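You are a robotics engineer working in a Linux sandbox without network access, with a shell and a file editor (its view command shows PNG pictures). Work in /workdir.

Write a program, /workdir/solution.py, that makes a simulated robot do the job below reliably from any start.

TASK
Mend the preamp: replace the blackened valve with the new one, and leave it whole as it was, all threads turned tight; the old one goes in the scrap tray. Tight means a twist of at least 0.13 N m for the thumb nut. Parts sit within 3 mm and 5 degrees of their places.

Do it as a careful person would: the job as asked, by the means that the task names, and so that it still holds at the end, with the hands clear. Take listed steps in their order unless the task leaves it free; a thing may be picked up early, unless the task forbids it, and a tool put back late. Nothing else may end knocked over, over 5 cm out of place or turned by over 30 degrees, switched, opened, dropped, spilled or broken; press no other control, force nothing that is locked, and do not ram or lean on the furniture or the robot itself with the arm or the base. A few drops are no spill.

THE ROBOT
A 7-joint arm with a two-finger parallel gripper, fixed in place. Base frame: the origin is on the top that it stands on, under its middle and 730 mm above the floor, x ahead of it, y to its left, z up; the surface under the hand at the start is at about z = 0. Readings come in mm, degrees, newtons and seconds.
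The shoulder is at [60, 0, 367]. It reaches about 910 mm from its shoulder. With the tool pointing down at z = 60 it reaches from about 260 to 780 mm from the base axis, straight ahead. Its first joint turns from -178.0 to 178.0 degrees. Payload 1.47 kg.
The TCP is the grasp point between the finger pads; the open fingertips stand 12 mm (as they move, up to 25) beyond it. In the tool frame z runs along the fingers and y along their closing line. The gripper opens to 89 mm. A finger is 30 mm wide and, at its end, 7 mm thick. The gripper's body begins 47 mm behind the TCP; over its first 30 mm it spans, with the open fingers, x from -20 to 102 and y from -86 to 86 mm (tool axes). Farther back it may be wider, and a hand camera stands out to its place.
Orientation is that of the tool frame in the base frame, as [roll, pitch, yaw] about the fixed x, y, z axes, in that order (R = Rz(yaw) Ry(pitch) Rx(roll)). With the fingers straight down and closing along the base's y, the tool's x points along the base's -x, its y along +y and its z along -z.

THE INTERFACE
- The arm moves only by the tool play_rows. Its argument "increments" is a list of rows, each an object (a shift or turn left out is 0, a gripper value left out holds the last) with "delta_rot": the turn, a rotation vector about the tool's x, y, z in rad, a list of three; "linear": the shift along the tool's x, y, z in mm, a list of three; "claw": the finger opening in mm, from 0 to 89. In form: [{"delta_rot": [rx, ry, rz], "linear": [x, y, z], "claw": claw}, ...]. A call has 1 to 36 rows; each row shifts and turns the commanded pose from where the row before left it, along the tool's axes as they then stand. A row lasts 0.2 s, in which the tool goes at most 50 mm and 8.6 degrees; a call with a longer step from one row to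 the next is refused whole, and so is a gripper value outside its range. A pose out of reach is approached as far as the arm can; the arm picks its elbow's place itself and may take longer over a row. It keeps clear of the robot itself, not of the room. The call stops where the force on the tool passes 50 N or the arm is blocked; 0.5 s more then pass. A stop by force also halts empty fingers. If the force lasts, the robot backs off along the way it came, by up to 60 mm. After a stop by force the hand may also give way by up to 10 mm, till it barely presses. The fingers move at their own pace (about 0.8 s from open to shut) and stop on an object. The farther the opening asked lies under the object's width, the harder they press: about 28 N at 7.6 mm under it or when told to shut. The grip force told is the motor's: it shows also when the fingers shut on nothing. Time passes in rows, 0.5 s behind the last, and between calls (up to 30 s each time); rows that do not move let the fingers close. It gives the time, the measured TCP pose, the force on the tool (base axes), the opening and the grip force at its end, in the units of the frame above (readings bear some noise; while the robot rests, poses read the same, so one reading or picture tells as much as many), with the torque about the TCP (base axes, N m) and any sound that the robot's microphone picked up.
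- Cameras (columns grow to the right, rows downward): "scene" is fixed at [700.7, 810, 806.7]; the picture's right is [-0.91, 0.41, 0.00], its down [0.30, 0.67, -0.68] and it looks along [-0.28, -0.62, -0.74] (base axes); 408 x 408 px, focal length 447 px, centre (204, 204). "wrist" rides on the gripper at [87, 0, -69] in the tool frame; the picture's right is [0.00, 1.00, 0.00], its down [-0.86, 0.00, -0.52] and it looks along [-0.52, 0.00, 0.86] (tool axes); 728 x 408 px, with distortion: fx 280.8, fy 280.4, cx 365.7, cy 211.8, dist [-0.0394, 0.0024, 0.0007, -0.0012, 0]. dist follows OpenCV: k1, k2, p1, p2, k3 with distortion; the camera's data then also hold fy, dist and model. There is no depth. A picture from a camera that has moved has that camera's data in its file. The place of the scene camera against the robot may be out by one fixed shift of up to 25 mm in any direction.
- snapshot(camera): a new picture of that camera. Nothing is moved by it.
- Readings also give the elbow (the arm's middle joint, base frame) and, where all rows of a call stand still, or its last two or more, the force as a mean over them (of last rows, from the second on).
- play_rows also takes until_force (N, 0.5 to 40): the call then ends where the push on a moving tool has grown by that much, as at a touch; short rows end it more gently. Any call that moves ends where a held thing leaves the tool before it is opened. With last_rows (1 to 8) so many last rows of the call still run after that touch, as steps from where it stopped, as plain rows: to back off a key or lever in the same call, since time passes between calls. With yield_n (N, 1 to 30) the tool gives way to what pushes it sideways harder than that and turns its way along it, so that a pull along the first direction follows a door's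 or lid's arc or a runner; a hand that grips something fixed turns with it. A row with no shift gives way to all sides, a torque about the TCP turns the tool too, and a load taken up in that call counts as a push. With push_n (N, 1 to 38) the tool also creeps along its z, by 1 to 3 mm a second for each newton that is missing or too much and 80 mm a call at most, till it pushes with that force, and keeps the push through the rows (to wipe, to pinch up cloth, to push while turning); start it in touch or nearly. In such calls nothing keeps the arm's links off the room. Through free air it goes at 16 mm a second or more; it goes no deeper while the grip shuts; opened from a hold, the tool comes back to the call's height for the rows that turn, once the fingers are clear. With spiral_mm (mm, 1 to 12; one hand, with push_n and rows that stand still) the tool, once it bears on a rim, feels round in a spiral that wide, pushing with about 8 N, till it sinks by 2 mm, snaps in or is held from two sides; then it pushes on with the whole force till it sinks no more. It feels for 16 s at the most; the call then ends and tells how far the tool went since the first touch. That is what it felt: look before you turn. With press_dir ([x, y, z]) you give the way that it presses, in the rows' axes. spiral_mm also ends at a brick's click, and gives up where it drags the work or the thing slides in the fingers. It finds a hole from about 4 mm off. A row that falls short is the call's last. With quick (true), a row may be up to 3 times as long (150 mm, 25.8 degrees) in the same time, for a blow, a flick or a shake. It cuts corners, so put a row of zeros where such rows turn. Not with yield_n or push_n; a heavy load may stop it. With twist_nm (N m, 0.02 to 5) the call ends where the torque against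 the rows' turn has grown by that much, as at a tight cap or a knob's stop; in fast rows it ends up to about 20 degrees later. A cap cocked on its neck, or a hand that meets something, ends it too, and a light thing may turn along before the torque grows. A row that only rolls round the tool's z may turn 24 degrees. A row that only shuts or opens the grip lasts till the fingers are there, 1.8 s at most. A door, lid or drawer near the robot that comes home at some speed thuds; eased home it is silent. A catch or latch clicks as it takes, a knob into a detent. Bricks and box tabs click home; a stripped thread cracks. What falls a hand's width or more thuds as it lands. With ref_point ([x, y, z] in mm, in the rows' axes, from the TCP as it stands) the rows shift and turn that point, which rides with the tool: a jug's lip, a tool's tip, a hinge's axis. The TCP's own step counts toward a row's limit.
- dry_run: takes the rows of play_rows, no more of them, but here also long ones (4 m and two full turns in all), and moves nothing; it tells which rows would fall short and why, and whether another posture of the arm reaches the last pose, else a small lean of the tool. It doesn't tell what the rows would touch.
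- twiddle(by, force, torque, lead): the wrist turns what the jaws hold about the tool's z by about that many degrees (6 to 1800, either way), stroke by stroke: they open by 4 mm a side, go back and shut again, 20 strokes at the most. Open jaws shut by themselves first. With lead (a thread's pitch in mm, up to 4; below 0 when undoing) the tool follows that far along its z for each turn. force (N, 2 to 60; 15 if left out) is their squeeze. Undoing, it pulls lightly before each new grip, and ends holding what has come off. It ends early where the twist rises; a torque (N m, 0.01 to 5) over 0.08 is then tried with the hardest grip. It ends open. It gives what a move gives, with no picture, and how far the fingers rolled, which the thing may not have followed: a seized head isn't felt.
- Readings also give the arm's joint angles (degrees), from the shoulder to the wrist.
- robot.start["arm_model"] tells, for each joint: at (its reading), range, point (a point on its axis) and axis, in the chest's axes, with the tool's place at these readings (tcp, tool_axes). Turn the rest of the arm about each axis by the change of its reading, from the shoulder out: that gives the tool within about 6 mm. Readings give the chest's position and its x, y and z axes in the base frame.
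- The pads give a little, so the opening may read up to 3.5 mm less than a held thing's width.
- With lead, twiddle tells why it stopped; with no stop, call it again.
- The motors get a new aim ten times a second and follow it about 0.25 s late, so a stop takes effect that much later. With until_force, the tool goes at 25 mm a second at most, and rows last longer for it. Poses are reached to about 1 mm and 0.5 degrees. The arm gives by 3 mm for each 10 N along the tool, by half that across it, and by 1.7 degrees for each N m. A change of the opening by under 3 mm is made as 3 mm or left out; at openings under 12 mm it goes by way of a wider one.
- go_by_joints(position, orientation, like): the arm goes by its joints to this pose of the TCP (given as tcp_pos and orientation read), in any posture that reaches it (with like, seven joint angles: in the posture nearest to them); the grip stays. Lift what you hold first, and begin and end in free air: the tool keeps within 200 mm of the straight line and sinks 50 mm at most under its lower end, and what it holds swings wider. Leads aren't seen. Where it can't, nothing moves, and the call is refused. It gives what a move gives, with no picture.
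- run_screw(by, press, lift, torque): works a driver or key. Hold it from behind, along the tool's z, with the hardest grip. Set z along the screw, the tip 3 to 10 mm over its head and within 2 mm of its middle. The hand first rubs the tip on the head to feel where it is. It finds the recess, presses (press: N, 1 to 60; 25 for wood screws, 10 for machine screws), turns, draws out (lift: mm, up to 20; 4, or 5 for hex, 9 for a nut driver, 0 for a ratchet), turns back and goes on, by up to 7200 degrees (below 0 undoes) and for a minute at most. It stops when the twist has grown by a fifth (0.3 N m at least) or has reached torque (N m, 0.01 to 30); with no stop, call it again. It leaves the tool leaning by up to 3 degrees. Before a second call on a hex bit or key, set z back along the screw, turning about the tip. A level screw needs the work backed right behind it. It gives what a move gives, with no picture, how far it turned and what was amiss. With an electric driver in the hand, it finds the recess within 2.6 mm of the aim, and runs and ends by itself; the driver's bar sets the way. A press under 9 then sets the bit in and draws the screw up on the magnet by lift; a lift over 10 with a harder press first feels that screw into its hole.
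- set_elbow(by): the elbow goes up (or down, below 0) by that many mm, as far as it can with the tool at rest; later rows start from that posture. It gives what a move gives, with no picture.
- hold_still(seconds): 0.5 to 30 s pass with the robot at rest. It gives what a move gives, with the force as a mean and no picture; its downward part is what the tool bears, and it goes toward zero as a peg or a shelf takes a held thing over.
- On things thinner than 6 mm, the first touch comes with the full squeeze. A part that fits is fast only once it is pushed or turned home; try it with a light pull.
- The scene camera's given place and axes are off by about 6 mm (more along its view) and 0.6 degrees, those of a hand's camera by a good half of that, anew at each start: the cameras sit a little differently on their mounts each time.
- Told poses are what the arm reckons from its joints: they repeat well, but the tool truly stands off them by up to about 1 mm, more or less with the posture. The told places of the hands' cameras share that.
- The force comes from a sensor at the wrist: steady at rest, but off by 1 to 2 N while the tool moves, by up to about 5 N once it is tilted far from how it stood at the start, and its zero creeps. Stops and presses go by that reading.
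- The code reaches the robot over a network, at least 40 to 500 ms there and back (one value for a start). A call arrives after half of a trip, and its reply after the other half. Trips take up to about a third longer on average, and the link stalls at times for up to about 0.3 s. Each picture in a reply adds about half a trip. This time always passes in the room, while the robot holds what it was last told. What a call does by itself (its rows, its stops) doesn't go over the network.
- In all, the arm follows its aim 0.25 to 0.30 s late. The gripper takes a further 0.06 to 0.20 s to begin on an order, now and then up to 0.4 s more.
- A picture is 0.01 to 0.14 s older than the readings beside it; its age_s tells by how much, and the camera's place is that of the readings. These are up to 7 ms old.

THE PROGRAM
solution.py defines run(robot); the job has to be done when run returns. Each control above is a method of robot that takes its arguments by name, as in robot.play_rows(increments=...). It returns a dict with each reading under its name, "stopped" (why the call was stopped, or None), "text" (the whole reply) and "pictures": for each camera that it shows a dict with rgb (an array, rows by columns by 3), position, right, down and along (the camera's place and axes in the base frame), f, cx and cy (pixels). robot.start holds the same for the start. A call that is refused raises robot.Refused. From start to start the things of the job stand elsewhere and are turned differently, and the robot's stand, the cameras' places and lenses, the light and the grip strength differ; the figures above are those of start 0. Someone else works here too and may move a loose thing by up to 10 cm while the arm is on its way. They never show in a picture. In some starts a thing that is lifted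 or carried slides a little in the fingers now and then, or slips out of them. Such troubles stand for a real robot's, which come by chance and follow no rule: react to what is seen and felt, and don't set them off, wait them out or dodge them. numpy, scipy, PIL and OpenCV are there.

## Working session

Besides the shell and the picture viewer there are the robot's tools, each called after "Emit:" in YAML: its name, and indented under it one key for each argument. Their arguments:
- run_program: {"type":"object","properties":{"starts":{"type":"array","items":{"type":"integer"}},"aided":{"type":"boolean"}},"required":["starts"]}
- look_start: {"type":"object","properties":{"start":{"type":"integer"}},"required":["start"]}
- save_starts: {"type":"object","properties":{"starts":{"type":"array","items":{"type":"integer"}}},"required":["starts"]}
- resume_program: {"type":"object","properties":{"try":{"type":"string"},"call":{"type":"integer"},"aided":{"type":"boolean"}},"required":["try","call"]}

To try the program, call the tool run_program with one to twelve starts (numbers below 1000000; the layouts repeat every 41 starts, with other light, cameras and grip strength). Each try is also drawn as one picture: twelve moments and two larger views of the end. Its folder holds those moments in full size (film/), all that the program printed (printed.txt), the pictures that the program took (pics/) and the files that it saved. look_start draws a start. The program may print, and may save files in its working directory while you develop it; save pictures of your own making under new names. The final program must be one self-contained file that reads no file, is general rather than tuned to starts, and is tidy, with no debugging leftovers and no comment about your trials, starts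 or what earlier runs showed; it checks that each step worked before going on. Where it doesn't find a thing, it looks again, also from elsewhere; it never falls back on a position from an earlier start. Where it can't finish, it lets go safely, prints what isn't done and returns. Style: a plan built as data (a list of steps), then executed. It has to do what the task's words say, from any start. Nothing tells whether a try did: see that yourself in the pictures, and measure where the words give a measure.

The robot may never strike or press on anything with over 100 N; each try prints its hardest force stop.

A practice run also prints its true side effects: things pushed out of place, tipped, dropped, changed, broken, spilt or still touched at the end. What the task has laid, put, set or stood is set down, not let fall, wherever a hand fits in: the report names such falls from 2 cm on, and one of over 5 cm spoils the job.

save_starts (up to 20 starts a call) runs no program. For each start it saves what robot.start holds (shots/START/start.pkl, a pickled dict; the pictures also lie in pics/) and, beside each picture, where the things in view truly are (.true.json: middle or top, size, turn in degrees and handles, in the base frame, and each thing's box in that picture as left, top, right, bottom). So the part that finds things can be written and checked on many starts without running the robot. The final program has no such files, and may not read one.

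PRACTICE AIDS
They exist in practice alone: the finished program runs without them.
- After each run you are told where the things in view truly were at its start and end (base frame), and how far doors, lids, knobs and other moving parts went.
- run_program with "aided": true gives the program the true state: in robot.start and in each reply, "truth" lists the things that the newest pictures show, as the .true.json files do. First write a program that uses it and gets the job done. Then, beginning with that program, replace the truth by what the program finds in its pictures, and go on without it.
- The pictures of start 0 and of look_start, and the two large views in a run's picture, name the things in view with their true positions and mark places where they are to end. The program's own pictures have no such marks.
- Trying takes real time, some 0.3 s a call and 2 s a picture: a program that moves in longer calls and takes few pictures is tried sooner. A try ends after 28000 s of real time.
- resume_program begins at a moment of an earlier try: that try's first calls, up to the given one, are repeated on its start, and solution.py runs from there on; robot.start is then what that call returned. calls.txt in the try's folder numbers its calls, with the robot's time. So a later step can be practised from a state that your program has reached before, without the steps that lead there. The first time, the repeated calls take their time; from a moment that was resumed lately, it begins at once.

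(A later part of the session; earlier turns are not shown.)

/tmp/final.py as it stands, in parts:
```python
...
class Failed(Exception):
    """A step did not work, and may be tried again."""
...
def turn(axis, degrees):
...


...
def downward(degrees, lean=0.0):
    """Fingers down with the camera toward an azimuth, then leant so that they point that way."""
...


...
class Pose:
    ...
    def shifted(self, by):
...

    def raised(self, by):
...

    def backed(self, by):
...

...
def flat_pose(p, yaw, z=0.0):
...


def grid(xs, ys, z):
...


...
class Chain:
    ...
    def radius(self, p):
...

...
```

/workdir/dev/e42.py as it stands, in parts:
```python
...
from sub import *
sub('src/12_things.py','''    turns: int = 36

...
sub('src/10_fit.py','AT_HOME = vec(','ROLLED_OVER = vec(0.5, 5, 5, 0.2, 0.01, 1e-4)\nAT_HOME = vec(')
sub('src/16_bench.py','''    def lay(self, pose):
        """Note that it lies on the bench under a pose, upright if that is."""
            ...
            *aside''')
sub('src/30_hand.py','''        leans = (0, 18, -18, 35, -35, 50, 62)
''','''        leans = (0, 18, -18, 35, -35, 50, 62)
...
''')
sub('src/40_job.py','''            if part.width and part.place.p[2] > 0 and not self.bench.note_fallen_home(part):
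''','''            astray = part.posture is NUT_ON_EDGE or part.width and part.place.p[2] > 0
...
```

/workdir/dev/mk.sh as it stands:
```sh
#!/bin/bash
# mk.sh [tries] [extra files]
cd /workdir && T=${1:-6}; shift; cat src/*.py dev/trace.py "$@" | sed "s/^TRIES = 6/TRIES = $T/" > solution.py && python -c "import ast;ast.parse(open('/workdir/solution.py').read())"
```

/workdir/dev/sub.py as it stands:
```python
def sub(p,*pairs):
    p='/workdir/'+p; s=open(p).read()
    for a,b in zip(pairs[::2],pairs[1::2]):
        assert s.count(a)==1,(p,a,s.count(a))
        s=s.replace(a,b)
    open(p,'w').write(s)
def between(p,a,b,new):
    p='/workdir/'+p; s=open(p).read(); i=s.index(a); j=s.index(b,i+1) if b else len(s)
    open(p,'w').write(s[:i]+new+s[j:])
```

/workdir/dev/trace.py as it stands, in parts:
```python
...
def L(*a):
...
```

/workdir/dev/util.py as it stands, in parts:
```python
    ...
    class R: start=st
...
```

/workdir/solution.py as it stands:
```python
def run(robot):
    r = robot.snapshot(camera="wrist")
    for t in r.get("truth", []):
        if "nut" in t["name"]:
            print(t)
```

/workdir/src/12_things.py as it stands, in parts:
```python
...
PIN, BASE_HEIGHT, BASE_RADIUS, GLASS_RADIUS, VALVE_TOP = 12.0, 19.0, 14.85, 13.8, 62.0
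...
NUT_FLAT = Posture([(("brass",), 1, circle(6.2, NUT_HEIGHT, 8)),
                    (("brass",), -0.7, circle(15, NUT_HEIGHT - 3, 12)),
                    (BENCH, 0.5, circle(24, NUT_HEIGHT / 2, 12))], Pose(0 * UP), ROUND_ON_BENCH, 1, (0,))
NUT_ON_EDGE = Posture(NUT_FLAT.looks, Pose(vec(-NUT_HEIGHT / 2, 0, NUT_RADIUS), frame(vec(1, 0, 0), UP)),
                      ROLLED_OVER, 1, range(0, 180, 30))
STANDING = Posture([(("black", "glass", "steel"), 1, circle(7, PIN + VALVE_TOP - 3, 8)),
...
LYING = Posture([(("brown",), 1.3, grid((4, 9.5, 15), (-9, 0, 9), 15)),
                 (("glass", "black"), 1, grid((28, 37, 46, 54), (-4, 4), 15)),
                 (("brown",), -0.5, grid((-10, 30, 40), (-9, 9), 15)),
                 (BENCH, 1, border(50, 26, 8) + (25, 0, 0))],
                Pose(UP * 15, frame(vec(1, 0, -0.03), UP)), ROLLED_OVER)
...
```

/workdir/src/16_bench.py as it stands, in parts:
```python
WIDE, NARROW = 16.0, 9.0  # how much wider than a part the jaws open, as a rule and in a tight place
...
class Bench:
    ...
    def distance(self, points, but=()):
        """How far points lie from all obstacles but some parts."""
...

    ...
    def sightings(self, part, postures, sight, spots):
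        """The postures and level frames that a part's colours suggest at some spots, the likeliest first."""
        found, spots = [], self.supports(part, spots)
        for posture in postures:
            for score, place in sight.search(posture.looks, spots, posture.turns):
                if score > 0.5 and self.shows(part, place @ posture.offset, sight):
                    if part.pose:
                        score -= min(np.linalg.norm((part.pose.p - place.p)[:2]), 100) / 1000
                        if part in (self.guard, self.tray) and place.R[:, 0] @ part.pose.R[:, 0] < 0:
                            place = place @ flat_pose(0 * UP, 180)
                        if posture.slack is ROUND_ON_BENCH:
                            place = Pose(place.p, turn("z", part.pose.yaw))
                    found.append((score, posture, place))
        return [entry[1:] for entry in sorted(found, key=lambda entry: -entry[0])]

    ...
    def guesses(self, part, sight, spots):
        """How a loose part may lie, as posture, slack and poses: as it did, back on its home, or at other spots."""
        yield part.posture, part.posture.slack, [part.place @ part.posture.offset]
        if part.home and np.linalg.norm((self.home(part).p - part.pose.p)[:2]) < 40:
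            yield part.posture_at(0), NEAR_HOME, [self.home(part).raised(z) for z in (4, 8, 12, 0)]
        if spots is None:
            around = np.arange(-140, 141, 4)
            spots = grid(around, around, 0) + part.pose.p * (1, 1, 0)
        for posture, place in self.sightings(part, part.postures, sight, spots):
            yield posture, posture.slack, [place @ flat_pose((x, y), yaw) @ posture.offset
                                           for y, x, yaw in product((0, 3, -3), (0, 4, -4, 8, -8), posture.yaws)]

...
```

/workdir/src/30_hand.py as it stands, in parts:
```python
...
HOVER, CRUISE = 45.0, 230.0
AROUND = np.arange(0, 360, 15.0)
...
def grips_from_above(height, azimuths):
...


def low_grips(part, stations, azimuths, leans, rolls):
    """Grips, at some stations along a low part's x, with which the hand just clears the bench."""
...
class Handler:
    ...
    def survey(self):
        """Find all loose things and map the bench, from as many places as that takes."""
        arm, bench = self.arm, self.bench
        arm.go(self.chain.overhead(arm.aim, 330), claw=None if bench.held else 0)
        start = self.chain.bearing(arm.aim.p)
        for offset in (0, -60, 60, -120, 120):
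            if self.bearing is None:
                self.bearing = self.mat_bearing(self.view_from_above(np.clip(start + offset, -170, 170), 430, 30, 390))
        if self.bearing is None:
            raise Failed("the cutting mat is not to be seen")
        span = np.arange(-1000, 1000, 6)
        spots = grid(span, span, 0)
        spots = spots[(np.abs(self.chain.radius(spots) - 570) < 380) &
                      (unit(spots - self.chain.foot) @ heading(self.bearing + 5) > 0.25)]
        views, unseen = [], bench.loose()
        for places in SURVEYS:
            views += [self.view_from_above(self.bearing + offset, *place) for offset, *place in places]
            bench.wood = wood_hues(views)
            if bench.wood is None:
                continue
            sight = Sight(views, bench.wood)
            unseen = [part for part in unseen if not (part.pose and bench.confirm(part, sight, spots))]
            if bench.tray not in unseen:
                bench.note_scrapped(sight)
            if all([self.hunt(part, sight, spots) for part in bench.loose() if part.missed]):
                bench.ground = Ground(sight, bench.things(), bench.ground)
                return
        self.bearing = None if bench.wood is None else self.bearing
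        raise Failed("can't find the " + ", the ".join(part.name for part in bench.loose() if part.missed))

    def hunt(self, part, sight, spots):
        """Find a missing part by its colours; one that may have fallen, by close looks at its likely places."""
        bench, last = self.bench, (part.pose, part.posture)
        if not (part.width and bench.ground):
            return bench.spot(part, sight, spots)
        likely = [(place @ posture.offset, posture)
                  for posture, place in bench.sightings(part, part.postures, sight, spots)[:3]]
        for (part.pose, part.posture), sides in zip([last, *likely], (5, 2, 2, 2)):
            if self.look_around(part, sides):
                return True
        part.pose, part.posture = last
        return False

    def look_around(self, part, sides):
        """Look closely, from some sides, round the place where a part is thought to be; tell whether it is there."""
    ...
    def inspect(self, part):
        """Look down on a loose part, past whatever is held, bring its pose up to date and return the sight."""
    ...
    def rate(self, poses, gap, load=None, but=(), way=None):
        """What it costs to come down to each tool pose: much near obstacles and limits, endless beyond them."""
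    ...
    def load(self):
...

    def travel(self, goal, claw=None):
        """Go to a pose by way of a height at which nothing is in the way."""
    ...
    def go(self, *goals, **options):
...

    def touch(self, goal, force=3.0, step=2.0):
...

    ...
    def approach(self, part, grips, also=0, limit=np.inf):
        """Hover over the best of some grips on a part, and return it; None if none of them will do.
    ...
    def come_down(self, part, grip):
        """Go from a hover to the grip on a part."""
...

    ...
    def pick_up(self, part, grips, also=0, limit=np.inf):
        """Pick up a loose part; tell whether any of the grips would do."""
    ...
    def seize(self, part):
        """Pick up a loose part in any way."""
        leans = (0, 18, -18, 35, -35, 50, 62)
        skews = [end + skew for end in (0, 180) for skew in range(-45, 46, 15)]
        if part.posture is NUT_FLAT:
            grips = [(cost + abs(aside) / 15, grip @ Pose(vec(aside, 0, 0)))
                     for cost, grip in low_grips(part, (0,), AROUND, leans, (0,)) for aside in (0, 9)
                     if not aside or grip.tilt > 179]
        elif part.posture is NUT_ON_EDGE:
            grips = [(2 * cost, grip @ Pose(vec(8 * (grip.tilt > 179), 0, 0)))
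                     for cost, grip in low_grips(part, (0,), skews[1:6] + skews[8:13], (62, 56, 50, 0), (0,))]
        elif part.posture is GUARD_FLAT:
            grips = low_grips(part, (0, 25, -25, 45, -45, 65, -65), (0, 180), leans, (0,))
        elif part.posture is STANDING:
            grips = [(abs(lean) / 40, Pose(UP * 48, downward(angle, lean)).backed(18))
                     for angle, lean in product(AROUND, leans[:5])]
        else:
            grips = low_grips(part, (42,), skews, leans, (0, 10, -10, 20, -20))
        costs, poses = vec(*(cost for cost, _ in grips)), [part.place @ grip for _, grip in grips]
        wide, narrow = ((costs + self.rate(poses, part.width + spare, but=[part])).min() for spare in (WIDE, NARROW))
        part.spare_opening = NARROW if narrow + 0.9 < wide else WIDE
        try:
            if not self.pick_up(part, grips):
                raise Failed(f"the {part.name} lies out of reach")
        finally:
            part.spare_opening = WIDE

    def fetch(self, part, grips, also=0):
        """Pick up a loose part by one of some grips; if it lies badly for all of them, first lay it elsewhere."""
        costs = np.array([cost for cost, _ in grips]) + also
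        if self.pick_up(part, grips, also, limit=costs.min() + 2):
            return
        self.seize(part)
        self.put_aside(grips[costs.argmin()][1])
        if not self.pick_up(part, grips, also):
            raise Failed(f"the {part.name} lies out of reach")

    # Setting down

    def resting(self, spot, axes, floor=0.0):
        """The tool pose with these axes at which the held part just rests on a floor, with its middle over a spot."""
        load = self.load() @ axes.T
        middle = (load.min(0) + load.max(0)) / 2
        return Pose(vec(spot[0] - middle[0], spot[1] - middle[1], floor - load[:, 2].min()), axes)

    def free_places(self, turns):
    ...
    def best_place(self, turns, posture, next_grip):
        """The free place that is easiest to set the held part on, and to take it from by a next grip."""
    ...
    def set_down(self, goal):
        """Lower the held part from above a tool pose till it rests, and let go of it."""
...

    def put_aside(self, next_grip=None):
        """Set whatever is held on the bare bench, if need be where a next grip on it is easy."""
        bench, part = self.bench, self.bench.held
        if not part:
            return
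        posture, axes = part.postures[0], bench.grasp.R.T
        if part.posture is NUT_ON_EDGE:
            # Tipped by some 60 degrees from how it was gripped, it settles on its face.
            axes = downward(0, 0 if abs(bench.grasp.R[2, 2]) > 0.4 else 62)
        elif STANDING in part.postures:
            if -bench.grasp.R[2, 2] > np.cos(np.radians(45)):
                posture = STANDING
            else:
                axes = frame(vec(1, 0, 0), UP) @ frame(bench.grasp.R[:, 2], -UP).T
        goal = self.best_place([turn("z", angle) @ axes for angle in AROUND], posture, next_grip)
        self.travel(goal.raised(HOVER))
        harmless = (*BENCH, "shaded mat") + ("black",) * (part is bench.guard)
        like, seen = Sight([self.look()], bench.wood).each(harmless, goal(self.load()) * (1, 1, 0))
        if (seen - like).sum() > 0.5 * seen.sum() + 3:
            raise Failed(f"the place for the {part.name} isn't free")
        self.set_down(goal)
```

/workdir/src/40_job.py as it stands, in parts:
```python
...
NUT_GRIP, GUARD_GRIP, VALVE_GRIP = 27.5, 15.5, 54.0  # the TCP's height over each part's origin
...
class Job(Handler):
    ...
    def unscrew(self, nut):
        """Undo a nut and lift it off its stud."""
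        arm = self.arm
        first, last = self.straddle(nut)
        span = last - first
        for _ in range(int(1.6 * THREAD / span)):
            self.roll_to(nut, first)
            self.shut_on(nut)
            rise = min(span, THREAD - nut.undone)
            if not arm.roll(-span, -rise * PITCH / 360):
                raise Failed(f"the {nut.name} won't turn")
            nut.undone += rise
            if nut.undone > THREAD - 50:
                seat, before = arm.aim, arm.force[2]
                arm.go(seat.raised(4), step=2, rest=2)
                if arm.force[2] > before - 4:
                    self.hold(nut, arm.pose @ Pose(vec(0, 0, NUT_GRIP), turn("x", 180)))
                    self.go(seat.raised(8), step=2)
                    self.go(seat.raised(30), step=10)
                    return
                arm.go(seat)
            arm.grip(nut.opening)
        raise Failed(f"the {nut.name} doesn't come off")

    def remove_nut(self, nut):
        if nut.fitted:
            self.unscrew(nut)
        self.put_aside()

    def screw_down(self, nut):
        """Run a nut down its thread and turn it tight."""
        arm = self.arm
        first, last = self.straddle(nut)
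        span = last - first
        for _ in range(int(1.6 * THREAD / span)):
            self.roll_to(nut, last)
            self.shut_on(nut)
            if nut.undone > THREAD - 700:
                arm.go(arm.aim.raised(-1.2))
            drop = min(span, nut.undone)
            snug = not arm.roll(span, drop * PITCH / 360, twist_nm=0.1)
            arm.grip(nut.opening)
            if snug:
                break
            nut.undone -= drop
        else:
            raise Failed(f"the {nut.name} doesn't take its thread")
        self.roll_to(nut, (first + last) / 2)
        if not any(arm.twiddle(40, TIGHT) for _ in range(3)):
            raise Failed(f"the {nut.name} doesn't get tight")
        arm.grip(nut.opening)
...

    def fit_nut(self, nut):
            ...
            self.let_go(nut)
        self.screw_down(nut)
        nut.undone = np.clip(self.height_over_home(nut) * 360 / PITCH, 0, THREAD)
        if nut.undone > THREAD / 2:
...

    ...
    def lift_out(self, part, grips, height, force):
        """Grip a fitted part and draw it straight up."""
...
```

```bash
cd /workdir && cp -r src /tmp/src_049 && python3 - <<'EOF'
import sys; sys.path.insert(0,'dev')
from sub import sub
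sub('src/30_hand.py',
"np.abs(self.chain.radius(spots) - 570) < 380","np.abs(self.chain.radius(spots) - 605) < 345",
"""            grips = low_grips(part, (42,), skews, leans, (0, 10, -10, 20, -20))
""","""            grips = low_grips(part, (42, 10), skews, leans, (0, 10, -10, 20, -20))
""",
"""            if not self.pick_up(part, grips):
                raise Failed(f"the {part.name} lies out of reach")
        finally:
            part.spare_opening = WIDE
""","""            if not self.pick_up(part, grips):
                if part.posture is LYING:
                    self.draw_clear(part)
                raise Failed(f"the {part.name} lay out of reach")
        finally:
            part.spare_opening = WIDE

    def draw_clear(self, valve):
        \"\"\"Take a lying valve by its two ends, if they are free, and move it to the side that has more room.\"\"\"
        arm, valve.spare_opening = self.arm, 89 - valve.width
        grip = self.approach(valve, [(abs(aside) / 10, Pose(vec(25, aside, 15), downward(angle, lean)).backed(10))
                                     for aside, angle, lean in product((0, 6, -6), (90, -90), (0, 15, -15))])
        if grip:
            skin = valve.pose(valve.model.skin(15))
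            way = max((valve.place.R[:, 1] * side for side in (45, -45)),
                      key=lambda way: self.bench.distance(skin + way, but=[valve]).min())
            self.come_down(valve, grip)
            arm.grip(PIN + VALVE_TOP - 5)
            arm.touch(grip.shifted(way), force=5)
            valve.pose = valve.pose.shifted(arm.aim.p - grip.p)
            arm.grip(valve.opening)
            arm.go(arm.aim.backed(HOVER))
""",
"""        goal = self.best_place([turn("z", angle) @ axes for angle in AROUND], posture, next_grip)
        self.travel(goal.raised(HOVER))
""","""        self.set_on_bench(axes, posture, next_grip)

    def set_on_bench(self, axes, posture, next_grip=None):
        \"\"\"Set the held part on a bare place, in a posture, with the tool's axes turned about the upright as suits.\"\"\"
        bench, part = self.bench, self.bench.held
        goal = self.best_place([turn("z", angle) @ axes for angle in AROUND], posture, next_grip)
        self.travel(goal.raised(HOVER))
""")
sub('src/16_bench.py',
"""                        if posture.slack is ROUND_ON_BENCH:
                            place = Pose(place.p, turn("z", part.pose.yaw))
""","""                        if posture.turns == 1:
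                            place = Pose(place.p, part.place.R)
""")
sub('src/12_things.py',"ROLLED_OVER, 1, range(0, 180, 30))","ROLLED_OVER, 1, (0, 30, -30, 60, -60, 90))")
sub('src/40_job.py',
'''        """Run a nut down its thread and turn it tight."""''','''        """Run a nut down its thread and turn it tight; tell whether it had taken the thread."""''',
"""        else:
            raise Failed(f"the {nut.name} doesn't take its thread")
""","""        else:
            return False
""",
"""        arm.grip(nut.opening)
        arm.go(arm.aim.raised(HOVER))

    def fit_nut(self, nut):
""","""        arm.grip(nut.opening)
        arm.go(arm.aim.raised(HOVER))
        return True

    def turn_over(self, nut):
        \"\"\"Tip a loose nut twice the same way, by the fingers' corner: onto its edge, and onto its other face.\"\"\"
        for angles, posture in ((AROUND, NUT_ON_EDGE), ((180,), NUT_FLAT)):
            grips = [(0, grip @ Pose(vec(8, 0, 0))) for _, grip in low_grips(nut, (0,), angles, (0,), (0,))]
            if not self.pick_up(nut, grips):
                raise Failed(f"the {nut.name} lies out of reach")
            self.set_on_bench(downward(0, 64), posture)

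    def fit_nut(self, nut):
""",
"""        self.screw_down(nut)
        nut.undone = np.clip""","""        if not self.screw_down(nut):
            self.lift_out(nut, grips_from_above(NUT_GRIP, AROUND), 14, 6)
            self.put_aside()
            self.turn_over(nut)
            raise Failed(f"the {nut.name} took no thread that way up")
        nut.undone = np.clip""")
EOF
cat > dev/flip.py <<'EOF'


# ---- development: turn the right nut over once it is off, and lay the spare valve along the preamp's front
def _flip(job):
    job.turn_over(job.bench.nuts[1])
def _wedge(job):
    b=job.bench; v=b.new
    if b.held is not v:
        job.fetch(v, low_grips(v,(42,),(0,180),(0,),(0,)))
    job.inspect(b.preamp)
    best=[]
    for sy,y in ((-1,-37-19),(1,73+19)):
        for yaw in (0,180):
            for x in (0,40,-40):
                p=b.preamp.pose@flat_pose((x+(25 if yaw else -25),y),yaw)@LYING.offset@b.grasp.inv()
                far=p.shifted(b.preamp.pose.R[:,1]*sy*45)
                best.append((job.rate([far],v.opening,job.load(),way=UP*HOVER)[0],len(best),far,sy))
    c,_,far,sy=min(best); L('wedge',c,sy)
    if np.isinf(c): return job.put_aside()
    job.travel(far.raised(HOVER)); job.set_down(far)
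    job.inspect(v)
    # roll it to the wall by its ends
    v.spare_opening=89-v.width
    way=-b.preamp.pose.R[:,1]*sy
    grip=job.approach(v,[(0,Pose(vec(25,a,15),downward(angle,0)).backed(10)) for a in (6,-6) for angle in (90,-90) if (v.place.R[:,1]*a)@way<0])
    if grip:
        job.come_down(v,grip); job.arm.grip(69); job.arm.touch(grip.shifted(way*46),force=3); v.pose=v.pose.shifted(job.arm.aim.p-grip.p); job.arm.grip(89); job.arm.go(job.arm.aim.backed(HOVER))
    v.spare_opening=WIDE
_plan0=make_plan
def make_plan(job):
    p=_plan0(job); return p[:5]+[('flip',_flip,job)]+p[5:9]+[('wedge',_wedge,job)]+p[9:]
EOF
dev/mk.sh 6 dev/flip.py; cat dev/mock.py | head -30
```

```text
"planner-only rehearsal of the whole job on the first survey of each layout"
from util import *
import util,re,time
from multiprocessing import Pool
def folders():
    F={}
    for f in sorted(glob.glob('/workdir/runs/0[3-9]*_start*')):
        if os.path.exists(f+'/views.pkl') and int(f.split('/')[-1][:3])>=34 and open(f+'/trace.txt').read(40).startswith('== find') and os.path.getsize(f+'/views.pkl')>9000: F[int(f.split('start')[1])%41]=f.split('/')[-1]
    return F
def first(folder):
    c='/workdir/dev/cache/'+folder+'.pkl'
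    R=pickle.load(open('/workdir/runs/'+folder+'/views.pkl','rb'))
    n=[r['n'] for r in R if r['tool'][0][2]<320][4]
    J=rebuild(folder,n); J.truth=next((r['truth'] for r in R if r['truth']),None); del J.V
    return J
class DummySight:
    def __init__(s,*a): pass
    def each(s,m,p): return np.ones((1,len(p))),np.ones((1,len(p)))
def mock(J,seed=0,side=None):
    a,b=J.arm,J.bench; J.log=[]; rng=np.random.default_rng(seed)
    def at(p): a.aim=a.pose=p; return True
    def move(*g,**k): return at(g[-1])
    def swing(g,j): at(g); a.joints=j
    def grip(o): a.gap=o if o else J.target.width
    def roll(d,adv=0,**k): at(a.aim.nudged(vec(0,0,adv,0,0,np.radians(d)))); return not k
    def touch(g,force=3.0,step=2.0):
        if force==3.0: at(g.raised(9 if sys._getframe(2).f_code.co_name=='set_down' else 5)); return True
        at(g); return False
    a.move,a.swing,a.grip,a.roll,a.touch,a.twiddle=move,swing,grip,roll,touch,lambda *x:True
    a.joints=J.chain.solve([a.aim])[0][0]; a.force=0*UP
```

Emit:
run_program:
  starts: [149,150,151,152]

```text
start 149: the program ran to its end; ended at 1638 s after 837 calls; force stops 0; side effects: none; picture: runs/051_start149/film.png
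truly, at the start (base frame, mm): valve preamp middle [437.0, 270.0, 58.0], turned -120.0 degrees; valve guard middle [422.0, 279.0, 100.0], turned -120.0 degrees; valve middle [437.0, 305.0, 61.0], turned -120.0 degrees; valve middle [625.0, 414.0, 15.0], turned -9.0 degrees; thumb nut middle [463.0, 349.0, 112.0], turned -120.0 degrees; thumb nut middle [380.0, 208.0, 112.0], turned -120.0 degrees; blackened valve middle [407.0, 253.0, 61.0], turned -120.0 degrees; scrap tray top [561.0, 149.0, 4.0], turned -36.0 degrees
truly, at the end (base frame, mm): valve preamp middle [437.0, 270.0, 58.0], turned -120.0 degrees; valve guard middle [422.0, 279.0, 100.0], turned -120.0 degrees; valve middle [437.0, 305.0, 61.0], turned -120.0 degrees; valve middle [406.0, 253.0, 61.0], turned -120.0 degrees; thumb nut middle [463.0, 349.0, 112.0], turned 102.0 degrees; thumb nut middle [380.0, 208.0, 112.0], turned 44.0 degrees; blackened valve middle [555.0, 147.0, 19.0], turned 134.0 degrees; scrap tray top [561.0, 149.0, 4.0], turned -36.0 degrees; scrap tray middle [561.0, 149.0, 13.0], turned -36.0 degrees; valve block middle [645.0, 296.0, 10.0], turned -135.0 degrees; preamp leaflet middle [663.0, -3.0, 133.0], turned -132.0 degrees; noise module middle [354.0, -38.0, 26.0], turned -138.0 degrees
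Trying to screw on the right thumb nut: the right thumb nut slipped out of the jaws.
Trying to screw on the right thumb nut: the right thumb nut took no thread that way up.
The preamp is mended.

start 150: the program ran to its end; ended at 2108 s after 1012 calls; force stops 0; side effects: none; picture: runs/051_start150/film.png
truly, at the start (base frame, mm): valve preamp middle [551.0, 155.0, 58.0], turned -157.0 degrees; valve guard middle [544.0, 171.0, 100.0], turned -157.0 degrees; valve middle [571.0, 183.0, 61.0], turned -157.0 degrees; valve middle [398.0, 299.0, 15.0], turned -160.0 degrees; thumb nut middle [619.0, 204.0, 112.0], turned -157.0 degrees; thumb nut middle [468.0, 139.0, 112.0], turned -157.0 degrees; blackened valve middle [516.0, 160.0, 61.0], turned -157.0 degrees; scrap tray top [460.0, 0.0, 4.0], turned -135.0 degrees; scrap tray middle [460.0, 0.0, 13.0], turned -135.0 degrees; preamp leaflet middle [674.0, -51.0, 133.0], turned -136.0 degrees; noise module middle [389.0, -73.0, 26.0], turned -138.0 degrees; valve block middle [680.0, 260.0, 10.0], turned -135.0 degrees
truly, at the end (base frame, mm): valve preamp middle [551.0, 155.0, 58.0], turned -157.0 degrees; valve guard middle [544.0, 171.0, 100.0], turned -156.0 degrees; valve middle [571.0, 183.0, 61.0], turned -157.0 degrees; valve middle [516.0, 159.0, 61.0], turned -157.0 degrees; thumb nut middle [619.0, 204.0, 112.0], turned -121.0 degrees; thumb nut middle [468.0, 139.0, 112.0], turned 21.0 degrees; blackened valve middle [455.0, -1.0, 19.0], turned -176.0 degrees; scrap tray top [460.0, 0.0, 4.0], turned -135.0 degrees; preamp leaflet middle [674.0, -51.0, 133.0], turned -136.0 degrees; valve block middle [680.0, 260.0, 10.0], turned -135.0 degrees; scrap tray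 middle [460.0, 0.0, 13.0], turned -135.0 degrees; noise module middle [389.0, -73.0, 26.0], turned -138.0 degrees
Trying to fit the new valve: the new valve lay out of reach.
Trying to fit the new valve: the new valve doesn't sit well in the jaws.
Trying to fit the new valve: the new valve slipped out of the jaws.
Trying to screw on the right thumb nut: the right thumb nut lies out of reach.
Trying to screw on the right thumb nut: the right thumb nut took no thread that way up.
The preamp is mended.

start 151: the program ran to its end; ended at 1739 s after 1039 calls; force stops 0; side effects: none; picture: runs/051_start151/film.png
truly, at the start (base frame, mm): valve preamp middle [464.0, 401.0, 58.0], turned -157.0 degrees; valve guard middle [457.0, 418.0, 100.0], turned -157.0 degrees; valve middle [485.0, 430.0, 61.0], turned -157.0 degrees; valve middle [824.0, 314.0, 15.0], turned -169.0 degrees; thumb nut middle [533.0, 450.0, 112.0], turned -157.0 degrees; thumb nut middle [381.0, 386.0, 112.0], turned -157.0 degrees; blackened valve middle [429.0, 406.0, 61.0], turned -157.0 degrees; scrap tray top [639.0, 164.0, 4.0], turned 120.0 degrees; noise module middle [424.0, -38.0, 26.0], turned -138.0 degrees; scrap tray middle [639.0, 164.0, 13.0], turned 120.0 degrees; preamp leaflet middle [735.0, -14.0, 133.0], turned -135.0 degrees; valve block middle [715.0, 296.0, 10.0], turned -135.0 degrees; modular synth case middle [245.0, -104.0, 22.0], turned -135.0 degrees
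truly, at the end (base frame, mm): valve preamp middle [464.0, 401.0, 58.0], turned -157.0 degrees; valve guard middle [458.0, 418.0, 100.0], turned -158.0 degrees; valve middle [485.0, 429.0, 61.0], turned -157.0 degrees; valve middle [429.0, 406.0, 61.0], turned -157.0 degrees; thumb nut middle [533.0, 450.0, 112.0], turned 147.0 degrees; thumb nut middle [381.0, 386.0, 112.0], turned -126.0 degrees; blackened valve middle [638.0, 164.0, 19.0], turned -133.0 degrees; scrap tray top [639.0, 164.0, 4.0], turned 120.0 degrees; valve block middle [715.0, 296.0, 10.0], turned -135.0 degrees; scrap tray middle [639.0, 164.0, 13.0], turned 120.0 degrees
Trying to flip: the right thumb nut lies out of reach.
Trying to fit the new valve: the new valve lay out of reach.
Trying to screw on the right thumb nut: the right thumb nut doesn't lie as it did.
Trying to screw on the right thumb nut: the right thumb nut took no thread that way up.
The preamp is mended.

start 152: the program ran to its end; ended at 486 s after 271 calls; force stops 0; side effects: none; picture: runs/051_start152/film.png
truly, at the start (base frame, mm): valve preamp middle [557.0, 337.0, 58.0], turned -125.0 degrees; valve guard middle [543.0, 347.0, 100.0], turned -125.0 degrees; valve middle [560.0, 372.0, 61.0], turned -125.0 degrees; valve middle [760.0, 306.0, 15.0], turned -169.0 degrees; thumb nut middle [590.0, 415.0, 112.0], turned -125.0 degrees; thumb nut middle [496.0, 280.0, 112.0], turned -125.0 degrees; blackened valve middle [525.0, 323.0, 61.0], turned -125.0 degrees; scrap tray top [601.0, 142.0, 4.0], turned -135.0 degrees; modular synth case middle [351.0, 2.0, 22.0], turned -135.0 degrees; noise module middle [530.0, 68.0, 26.0], turned -138.0 degrees; scrap tray middle [601.0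, 142.0, 13.0], turned -135.0 degrees
truly, at the end (base frame, mm): valve preamp middle [557.0, 337.0, 58.0], turned -125.0 degrees; valve guard middle [542.0, 347.0, 100.0], turned -125.0 degrees; valve middle [560.0, 372.0, 61.0], turned -125.0 degrees; valve middle [760.0, 306.0, 15.0], turned -169.0 degrees; thumb nut middle [504.0, 468.0, 7.0], turned 93.0 degrees; thumb nut middle [413.0, 329.0, 10.0], turned -137.0 degrees; blackened valve middle [525.0, 323.0, 61.0], turned -125.0 degrees; scrap tray top [601.0, 142.0, 4.0], turned -135.0 degrees; scrap tray middle [601.0, 142.0, 13.0], turned -135.0 degrees; noise module middle [530.0, 68.0, 26.0], turned -138.0 degrees
Trying to flip: the right thumb nut lies out of reach.
Trying to flip: the right thumb nut doesn't lie as it did.
Trying to flip: the right thumb nut doesn't lie as it did.
Trying to flip: the right thumb nut doesn't lie as it did.
Trying to flip: the right thumb nut doesn't lie as it did.
Trying to flip: the right thumb nut doesn't lie as it did.
Not done: flip; take off the guard; tell which valve is blackened; pull the blackened valve; lay the blackened valve in the scrap tray; wedge; fit the new valve; put the guard back; screw on the left thumb nut; screw on the right thumb nut; slide the preamp back; look the work over.
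```

```bash
cd /workdir && grep -A 75 "== flip" runs/051_start152/trace.txt | cut -c1-150 | grep -v "look$\| fit \|swing<view\|seen preamp\|seen scrap\|seen new\|seen left" | head -60
```

```text
== flip 8
#148 248.40 travel<approach<pick_up  [413.4, 324.4, 180.0] az 150.20 q7 -107 F [-0.5, 0.2, 0.1] Mz 0.00 gap 35.20  
#149 249.30 swing<travel<approach  [407.1, 327.9, 179.6] az 150.20 q7 -106 F [-0.5, -0.5, 0.2] Mz 0.02 gap 35.20  
#150 254.30 touch<touch<travel {'until_force': 10} [407.0, 328.3, 72.5] az 150.20 q7 -106 F [-0.4, -0.1, 0.1] Mz 0.02 gap 35.20  
   best(1) 58 match 0.88 moved [ 0.93  0.06 -0.17] [0. 0. 0.]
   search [(0.99, [504, 468]), (0.78, [417, 324])]
   search [(0.99, [504, 468]), (0.78, [417, 324])]
   best(1) 58 match 0.89 moved [-2.06  0.08 -0.17] [0. 0. 0.]
   seen right thumb nut True [415.04 324.38  -0.17] 150.20 
#153 256.50 come_down<close_on<pick_up  [408.7, 328.2, 60.2] az 150.20 q7 -105 F [-0.6, 0.0, 0.1] Mz 0.01 gap 35.20  
#154 258.90 touch<touch<come_down {'until_force': 6} [408.1, 328.3, 27.0] az 150.20 q7 -105 F [0.0, 0.2, 0.0] Mz 0.02 gap 35.20  
#155 260.10 grip<shut_on<close_on  [408.3, 328.5, 27.1] az 150.20 q7 -105 F [-0.1, 0.3, 0.5] Mz 0.02 gap 19.20  
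   hold [-7.89 -0.   27.27] [180.  -0.  -0.]
#156 261.10 pick_up<turn_over<_flip  [407.6, 328.0, 37.5] az 150.20 q7 -105 F [-0.8, 0.3, 0.1] Mz 0.02 gap 19.20  
#157 261.90 pick_up<turn_over<_flip  [408.3, 327.7, 72.0] az 150.20 q7 -106 F [-0.5, 0.2, -0.3] Mz 0.01 gap 19.20  
#158 263.70 travel<set_on_bench<turn_over  [407.8, 328.0, 180.4] az 150.20 q7 -106 F [0.1, 0.2, -0.2] Mz 0.02 gap 19.20  
#159 267.00 swing<swing<travel  [374.1, 311.1, 146.3] az 50.90 q7 21 F [-0.7, 0.0, -0.1] Mz 0.07 gap 19.20  
#160 270.40 swing<swing<travel  [402.8, 335.7, 179.9] az -45.10 q7 147 F [-0.9, 0.4, -1.0] Mz 0.06 gap 19.20  
#161 275.40 touch<touch<travel {'until_force': 10} [403.6, 334.5, 72.7] az -45.00 q7 154 F [-0.9, 0.1, -0.6] Mz 0.10 gap 19.20  
#164 278.90 touch<touch<set_down {'until_force': 5} [403.4, 334.9, 36.4] az -45.10 q7 156 F [0.0, 0.6, -0.2] Mz -0.03 gap 19.20  
#165 280.80 touch<touch<set_down {'until_force': 3.0} [403.1, 334.3, 28.0] az -45.10 q7 157 F [-0.2, 0.7, 0.0] Mz 0.01 gap 19.20 STOP stopped in row 6
#166 281.60 release<set_down<set_on_bench  [403.0, 334.2, 28.0] az -45.00 q7 157 F [-0.4, 0.5, 0.0] Mz 0.04 gap 19.20  
#167 282.60 grip<release<set_down  [403.5, 334.7, 28.0] az -45.00 q7 156 F [0.0, 0.0, -0.2] Mz 0.02 gap 35.20  
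#168 284.00 release<set_down<set_on_bench  [374.5, 363.5, 48.4] az -45.10 q7 155 F [-0.4, 0.7, 0.1] Mz 0.00 gap 35.20  
   FAILED the right thumb nut lies out of reach
#169 285.30 grip<get_clear<recover  [374.5, 363.5, 48.3] az -45.10 q7 155 F [-0.4, 0.6, 0.3] Mz 0.01 gap 49.30  
#170 287.90 touch<touch<get_clear {'until_force': 15} [346.0, 392.1, 68.1] az -45.10 q7 154 F [-0.6, 0.0, -0.1] Mz 0.07 gap 49.30  
#171 289.90 survey<recover  [345.5, 392.0, 329.3] az -45.00 q7 135 F [0.0, 0.2, -0.1] Mz -0.02 gap 0.00  
   best(1) 398 match 0.86 moved [-0.79  0.26 -0.1 ] [ 0.1  -0.08  0.01]
   best(1) 90 match 0.72 moved [-3.05  1.34 -0.  ] [ 0.   -0.   -0.39]
   search [(0.9, [600, 138]), (0.74, [599, 173]), (0.72, [632, 139]), (0.69, [570, 143]), (0.68, [633, 110])]
   best(45) 90 match 0.76 moved [-3.72  4.3   0.  ] [-0.   -0.   -0.36]
   best(1) 58 match 0.93 moved [-1.79  0.42 -0.03] [ 0. -0.  0.]
   best(1) 58 match 0.79 moved [ 0.75  3.17 -0.17] [0.4 0.2 0. ]
   search [(0.88, [412, 330]), (0.85, [502, 466]), (0.47, [1010, 136]), (0.37, [941, 144])]
   search [(0.88, [412, 330]), (0.85, [502, 466]), (0.47, [1010, 136]), (0.37, [941, 144])]
   best(15) 58 match 0.81 moved [ 0.18 -0.35 -0.05] [-0. -0. -0.]
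   seen right thumb nut True [412.18 329.15  -0.05] 135.00 
   best(1) 100 match 0.42 moved [-6.19  1.07 -0.2 ] [-4.45  0.1  -0.  ]
   search [(0.81, [766, 283]), (0.58, [69, 886]), (0.55, [41, 920]), (0.51, [540, 380]), (0.5, [508, 330])]
   search [(0.85, [532, 327]), (0.85, [557, 365]), (0.85, [505, 290]), (0.85, [590, 413]), (0.85, [572, 381])]
   best(45) 100 match 0.72 moved [ 2.81  2.08 -0.42] [5.45 0.09 0.  ]
   best(45) 100 match 0.55 moved [ 0.44 13.32 -0.1 ] [-1.29  0.14  0.17]
   best(45) 100 match 0.61 moved [-10.78  -1.8    0.07] [ 4.26 -0.32 -0.  ]
#184 318.20 swing<travel<approach  [406.2, 334.7, 180.0] az 134.80 q7 -90 F [-0.7, 0.1, 0.0] Mz 0.02 gap 0.00  
#185 319.60 grip<travel<approach  [406.3, 334.7, 180.1] az 135.00 q7 -90 F [-0.3, 0.5, 0.2] Mz 0.02 gap 34.90  
#186 324.60 touch<touch<travel {'until_force': 10} [406.2, 334.7, 72.7] az 135.00 q7 -89 F [-0.7, 0.0, 0.3] Mz 0.02 gap 34.90  
   best(1) 58 match 0.52 moved [ 1.57 -0.92  0.05] [ 0.  0. -0.]
   search [(0.99, [504, 467]), (0.73, [419, 329])]
   search [(0.99, [504, 467]), (0.73, [419, 329])]
   best(15) 58 match 0.57 moved [-4.59 -0.82 -0.05] [ 0.  0. -0.]
   best(7) 58 match 0.89 moved [-5.53 -0.23 -0.68] [-2.24 -0.47  0.  ]
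   seen right thumb nut True [417.74 323.82   8.77] 133.33 
   FAILED the right thumb nut doesn't lie as it did
#189 327.10 grip<get_clear<recover  [406.0, 334.5, 72.7] az 135.00 q7 -89 F [-0.6, 0.1, 0.4] Mz 0.02 gap 48.60  
#190 329.80 touch<touch<get_clear {'until_force': 15} [406.3, 334.4, 117.7] az 135.00 q7 -89 F [-0.1, 0.2, 0.3] Mz 0.02 gap 48.60  
#191 332.30 survey<recover  [406.5, 335.0, 329.1] az 135.10 q7 -91 F [-0.7, 0.2, 0.3] Mz 0.01 gap 0.00  
```

```bash
cd /workdir && grep -A 150 "== fit the new" runs/051_start150/trace.txt | cut -c1-165 | grep -v "look$\|swing<view\|seen preamp\|seen scrap\|seen guard\|seen left\|seen right\|search\|best(\|fit 214" | head -70
```

```text
== fit the new valve 25
#282 604.10 travel<inspect<stand_up  [483.2, 211.5, 179.5] az 113.30 q7 -86 F [-0.2, 0.0, -0.3] Mz 0.00 gap 88.80  
#283 605.40 swing<travel<inspect  [484.0, 205.5, 225.1] az 113.40 q7 -87 F [-0.1, -0.2, 0.5] Mz 0.01 gap 88.80  
   seen new valve True [464.56 198.07  15.21] 30.63 
#286 615.00 swing<travel<approach  [479.1, 226.8, 179.3] az 113.80 q7 -65 F [0.1, -0.1, -0.1] Mz 0.00 gap 88.80  
#287 620.60 touch<touch<travel {'until_force': 10} [479.6, 226.9, 68.3] az 113.80 q7 -58 F [0.2, -0.1, -0.1] Mz 0.01 gap 88.80  
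   seen new valve True [466.17 194.15  14.72] 25.04 
#290 624.40 come_down<draw_clear<seize  [480.9, 219.9, 56.5] az 116.00 q7 -59 F [0.3, -0.4, -0.2] Mz 0.01 gap 88.80  
#291 627.30 touch<touch<come_down {'until_force': 6} [485.5, 212.9, 24.4] az 116.10 q7 -58 F [0.5, -0.2, 0.0] Mz 0.00 gap 88.80  
#292 629.40 grip<draw_clear<seize  [484.8, 212.5, 24.8] az 116.10 q7 -58 F [0.2, -0.1, 0.1] Mz 0.00 gap 74.40  
#293 635.00 touch<draw_clear<seize {'until_force': 5} [465.1, 253.2, 24.5] az 116.10 q7 -54 F [0.4, -0.2, 0.0] Mz 0.01 gap 74.40  
#294 636.60 grip<draw_clear<seize  [465.1, 253.1, 24.5] az 116.10 q7 -54 F [0.3, -0.1, -0.1] Mz 0.00 gap 88.40  
#295 638.00 draw_clear<seize<fetch  [459.4, 263.7, 67.4] az 116.10 q7 -55 F [0.2, -0.1, -0.2] Mz -0.01 gap 88.40  
   FAILED the new valve lay out of reach
#296 640.80 touch<touch<get_clear {'until_force': 15} [454.9, 274.3, 111.6] az 116.10 q7 -57 F [0.3, 0.0, -0.1] Mz -0.01 gap 88.40  
#297 643.00 survey<recover  [453.3, 273.5, 330.1] az 115.90 q7 -68 F [0.2, -0.5, -0.6] Mz 0.00 gap 0.00  
   seen new valve True [445.3  237.98  15.19] 29.87 
#310 669.40 swing<travel<inspect  [464.9, 247.5, 224.3] az 26.30 q7 6 F [0.0, -0.2, 0.2] Mz 0.01 gap 0.00  
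   seen new valve True [444.2  239.2   14.62] 18.80 
#313 678.50 swing<travel<approach  [483.9, 254.9, 180.0] az 22.10 q7 9 F [-0.2, 0.2, 0.5] Mz 0.00 gap 0.00  
#314 680.40 grip<travel<approach  [483.4, 254.9, 179.9] az 22.10 q7 9 F [-0.3, -0.1, 0.2] Mz 0.00 gap 43.60  
#315 685.80 touch<touch<travel {'until_force': 10} [483.7, 254.9, 72.1] az 22.10 q7 9 F [-0.1, -0.2, 0.2] Mz 0.01 gap 43.60  
   seen new valve True [445.74 237.23  15.03] 28.04 
#318 689.70 come_down<close_on<pick_up  [484.2, 254.7, 60.6] az 24.10 q7 8 F [-0.2, 0.0, 0.2] Mz 0.00 gap 43.60  
#319 692.50 touch<touch<come_down {'until_force': 6} [484.6, 254.7, 27.4] az 24.10 q7 8 F [-0.2, -0.1, 0.3] Mz 0.00 gap 43.60  
#320 694.10 grip<shut_on<close_on  [484.5, 254.7, 27.6] az 24.10 q7 8 F [-0.2, 0.2, 0.4] Mz -0.01 gap 27.20  
   hold [-42.54  -0.    12.5 ] [-7.57 88.54 -7.58]
#321 695.50 pick_up<seize<fetch  [484.3, 254.5, 37.7] az 24.10 q7 8 F [-0.4, 0.0, -0.2] Mz -0.01 gap 27.20  
#322 696.90 pick_up<seize<fetch  [484.6, 254.6, 72.1] az 24.10 q7 8 F [-0.4, 0.0, 0.0] Mz 0.00 gap 27.20  
#323 699.60 travel<set_on_bench<put_aside  [484.4, 253.9, 180.0] az 24.10 q7 7 F [0.0, 0.1, -0.1] Mz -0.01 gap 27.20  
#324 702.00 swing<travel<set_on_bench  [467.5, 289.9, 180.1] az 90.00 q7 -56 F [-0.2, 0.0, -0.2] Mz 0.00 gap 27.20  
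#325 707.40 touch<touch<travel {'until_force': 10} [468.1, 290.1, 73.4] az 89.90 q7 -55 F [-0.2, 0.0, 0.0] Mz 0.00 gap 27.20  
#328 712.20 touch<touch<set_down {'until_force': 5} [468.4, 290.3, 37.6] az 89.90 q7 -55 F [-0.2, 0.0, -0.1] Mz 0.00 gap 27.20  
#329 714.60 touch<touch<set_down {'until_force': 3.0} [468.3, 290.5, 28.3] az 89.90 q7 -55 F [-0.3, 0.0, 0.6] Mz -0.01 gap 27.20 STOP stopped in row 8: the force on 
#330 715.80 release<set_down<set_on_bench  [468.3, 290.5, 28.3] az 89.90 q7 -55 F [-0.3, 0.1, 0.6] Mz 0.00 gap 27.20  
#331 717.40 grip<release<set_down  [468.3, 290.5, 28.2] az 89.90 q7 -55 F [0.0, 0.0, 0.5] Mz 0.00 gap 44.00  
#332 719.10 release<set_down<set_on_bench  [467.6, 288.7, 73.5] az 89.90 q7 -55 F [-0.4, 0.0, 0.2] Mz -0.01 gap 44.00  
#333 720.80 travel<approach<pick_up  [467.8, 289.0, 179.6] az 89.90 q7 -55 F [0.1, 0.0, 0.3] Mz -0.01 gap 44.00  
#334 725.90 swing<travel<approach  [468.5, 336.3, 179.6] az -90.30 q7 146 F [1.9, 0.1, 0.1] Mz -0.22 gap 44.00  
#335 732.10 touch<touch<travel {'until_force': 10} [468.3, 336.2, 54.9] az -90.20 q7 149 F [2.1, 0.1, 0.4] Mz -0.24 gap 44.00  
   seen new valve True [468.42 248.54  13.94] 98.52 
#338 735.80 come_down<close_on<pick_up  [468.6, 326.5, 48.4] az -90.20 q7 150 F [1.7, 0.0, 0.1] Mz -0.20 gap 44.00  
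#339 738.60 touch<touch<come_down {'until_force': 6} [469.0, 299.2, 29.4] az -90.20 q7 152 F [2.0, 0.2, 0.2] Mz -0.23 gap 44.00  
#340 740.10 grip<shut_on<close_on  [468.7, 299.2, 29.1] az -90.10 q7 152 F [2.0, 0.2, 0.3] Mz -0.22 gap 27.20  
   hold [16.73  0.   50.17] [-179.89   36.44    0.18]
#341 741.90 pick_up<fetch<stand_up  [468.7, 299.4, 38.7] az -90.10 q7 152 F [1.9, 0.3, -0.3] Mz -0.21 gap 27.20  
#342 743.30 pick_up<fetch<stand_up  [468.6, 336.6, 54.4] az -90.10 q7 149 F [2.2, -0.2, 0.3] Mz -0.25 gap 27.20  
   fit 100 match 0.13 moved [ 0.28 -1.85 -0.65] [-0.13  0.   -0.12]
   FAILED the new valve doesn't sit well in the jaws
#345 746.50 touch<touch<get_clear {'until_force': 15} [469.3, 337.7, 56.1] az -90.20 q7 149 F [2.0, 0.3, 0.5] Mz -0.23 gap 0.00 STOP stopped in row 1: the held thing
   FAILED the new valve slipped out of the jaws
#346 748.10 grip<get_clear<recover  [469.2, 337.7, 55.8] az -90.10 q7 149 F [1.7, 0.3, 0.3] Mz -0.20 gap 30.00  
#347 750.50 touch<touch<get_clear {'until_force': 15} [468.5, 362.8, 74.0] az -90.00 q7 143 F [1.9, 0.2, 0.5] Mz -0.22 gap 30.00  
#348 752.80 survey<recover  [461.8, 354.6, 321.6] az -89.90 q7 133 F [1.9, 0.1, 0.2] Mz -0.22 gap 0.00  
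   seen new valve True [465.59 303.74  14.83] 90.83 
#361 778.90 swing<travel<inspect  [467.1, 325.6, 224.1] az 26.50 q7 13 F [-0.1, -0.2, 0.3] Mz -0.01 gap 0.00  
   seen new valve True [466.69 304.28  14.95] 89.48 
```

```bash
cd /workdir && python3 - <<'EOF'
import sys; sys.path.insert(0,'dev')
from sub import sub
sub('src/16_bench.py',
'''        """How a loose part may lie, as posture, slack and poses: as it did, back on its home, or at other spots."""
''','''        """How a loose part may lie, as posture, slack and poses: as it did, back on its home, or at other spots.

        A search of many spots, being from afar, leaves the posture of a part that isn't missed as it was.
        """
''',
"""        if spots is None:
            around = np.arange(-140, 141, 4)
            spots = grid(around, around, 0) + part.pose.p * (1, 1, 0)
        for posture, place in self.sightings(part, part.postures, sight, spots):
""","""        postures = part.postures if spots is None or part.missed or part is self.preamp else [part.posture]
        if spots is None:
            around = np.arange(-140, 141, 4)
            spots = grid(around, around, 0) + part.pose.p * (1, 1, 0)
        for posture, place in self.sightings(part, postures, sight, spots):
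""")
sub('src/40_job.py',
"""        for angles, posture in ((AROUND, NUT_ON_EDGE), ((180,), NUT_FLAT)):
            grips = [(0, grip @ Pose(vec(8, 0, 0))) for _, grip in low_grips(nut, (0,), angles, (0,), (0,))]
            if not self.pick_up(nut, grips):
                raise Failed(f"the {nut.name} lies out of reach")
            self.set_on_bench(downward(0, 64), posture)
""","""        grips = [(0, grip @ Pose(vec(8, 0, 0))) for _, grip in grips_from_above(NUT_GRIP, AROUND + 180)]
        for choice, posture, next_grip in ((grips, NUT_ON_EDGE, grips[0][1]), (grips[:1], NUT_FLAT, None)):
            if not self.pick_up(nut, choice):
                raise Failed(f"the {nut.name} lies out of reach")
            self.set_on_bench(downward(0, 64), posture, next_grip)
""")
sub('src/30_hand.py',"def set_on_bench(self, axes, posture, next_grip=None):","def set_on_bench(self, axes, posture, next_grip):")
EOF
grep -B2 -A6 "doesn't lie as it did" runs/051_start151/trace.txt | cut -c1-150 | head -20; grep -B8 "out of reach" runs/051_start150/trace.txt | tail -9 | cut -c1-150; dev/mk.sh 6 dev/flip.py
```

```text
   best(15) 58 match 0.78 moved [ 1.99 -1.2   0.02] [ 0. -0. -0.]
   seen right thumb nut True [261.65 328.25   0.02] 135.01 
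   FAILED the right thumb nut doesn't lie as it did
#747 1253.00 grip<get_clear<recover  [280.5, 326.1, 72.7] az -44.90 q7 100 F [0.2, 0.5, -0.7] Mz -0.02 gap 49.10  
#748 1255.60 touch<touch<get_clear {'until_force': 15} [280.1, 326.1, 117.9] az -44.90 q7 101 F [0.2, 1.1, -0.6] Mz -0.02 gap 49.10  
#749 1257.40 survey<recover  [280.5, 325.6, 329.4] az -44.90 q7 101 F [0.5, 0.8, -1.1] Mz -0.02 gap 0.00  
#750 1260.20 swing<view_from_above<survey  [350.0, 303.7, 389.9] az 46.30 q7 0 F [0.2, 1.1, -0.8] Mz -0.07 gap 0.00  
#752 look
#753 1263.70 swing<view_from_above<survey  [569.3, 254.2, 390.6] az 26.50 q7 0 F [0.7, 0.9, -0.7] Mz -0.04 gap 0.00  
#705 1469.80 swing<swing<travel  [445.7, 249.0, 180.2] az -74.90 q7 149 F [2.2, 0.9, -1.0] Mz -0.33 gap 19.60  
#706 1475.20 touch<touch<travel {'until_force': 10} [446.2, 248.5, 72.5] az -74.80 q7 154 F [2.3, 0.7, -0.9] Mz -0.32 gap 19.20  
#708 look
#709 1480.00 touch<touch<set_down {'until_force': 5} [445.9, 248.9, 36.8] az -74.80 q7 156 F [2.1, 0.9, -0.8] Mz -0.31 gap 19.20  
#710 1482.20 touch<touch<set_down {'until_force': 3.0} [445.7, 249.0, 28.0] az -74.80 q7 156 F [2.3, 0.9, 0.2] Mz -0.33 gap 19.20 STOP stopped in row 
#711 1483.30 release<set_down<set_on_bench  [445.7, 248.9, 28.0] az -74.80 q7 156 F [2.4, 1.0, -0.1] Mz -0.33 gap 19.20  
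#712 1484.90 grip<release<set_down  [445.7, 248.9, 28.0] az -74.80 q7 156 F [2.3, 1.0, -0.4] Mz -0.33 gap 35.20  
#713 1486.80 release<set_down<set_on_bench  [435.3, 287.8, 48.4] az -74.70 q7 154 F [2.4, 0.9, -0.5] Mz -0.35 gap 35.20  
   FAILED the right thumb nut lies out of reach
```

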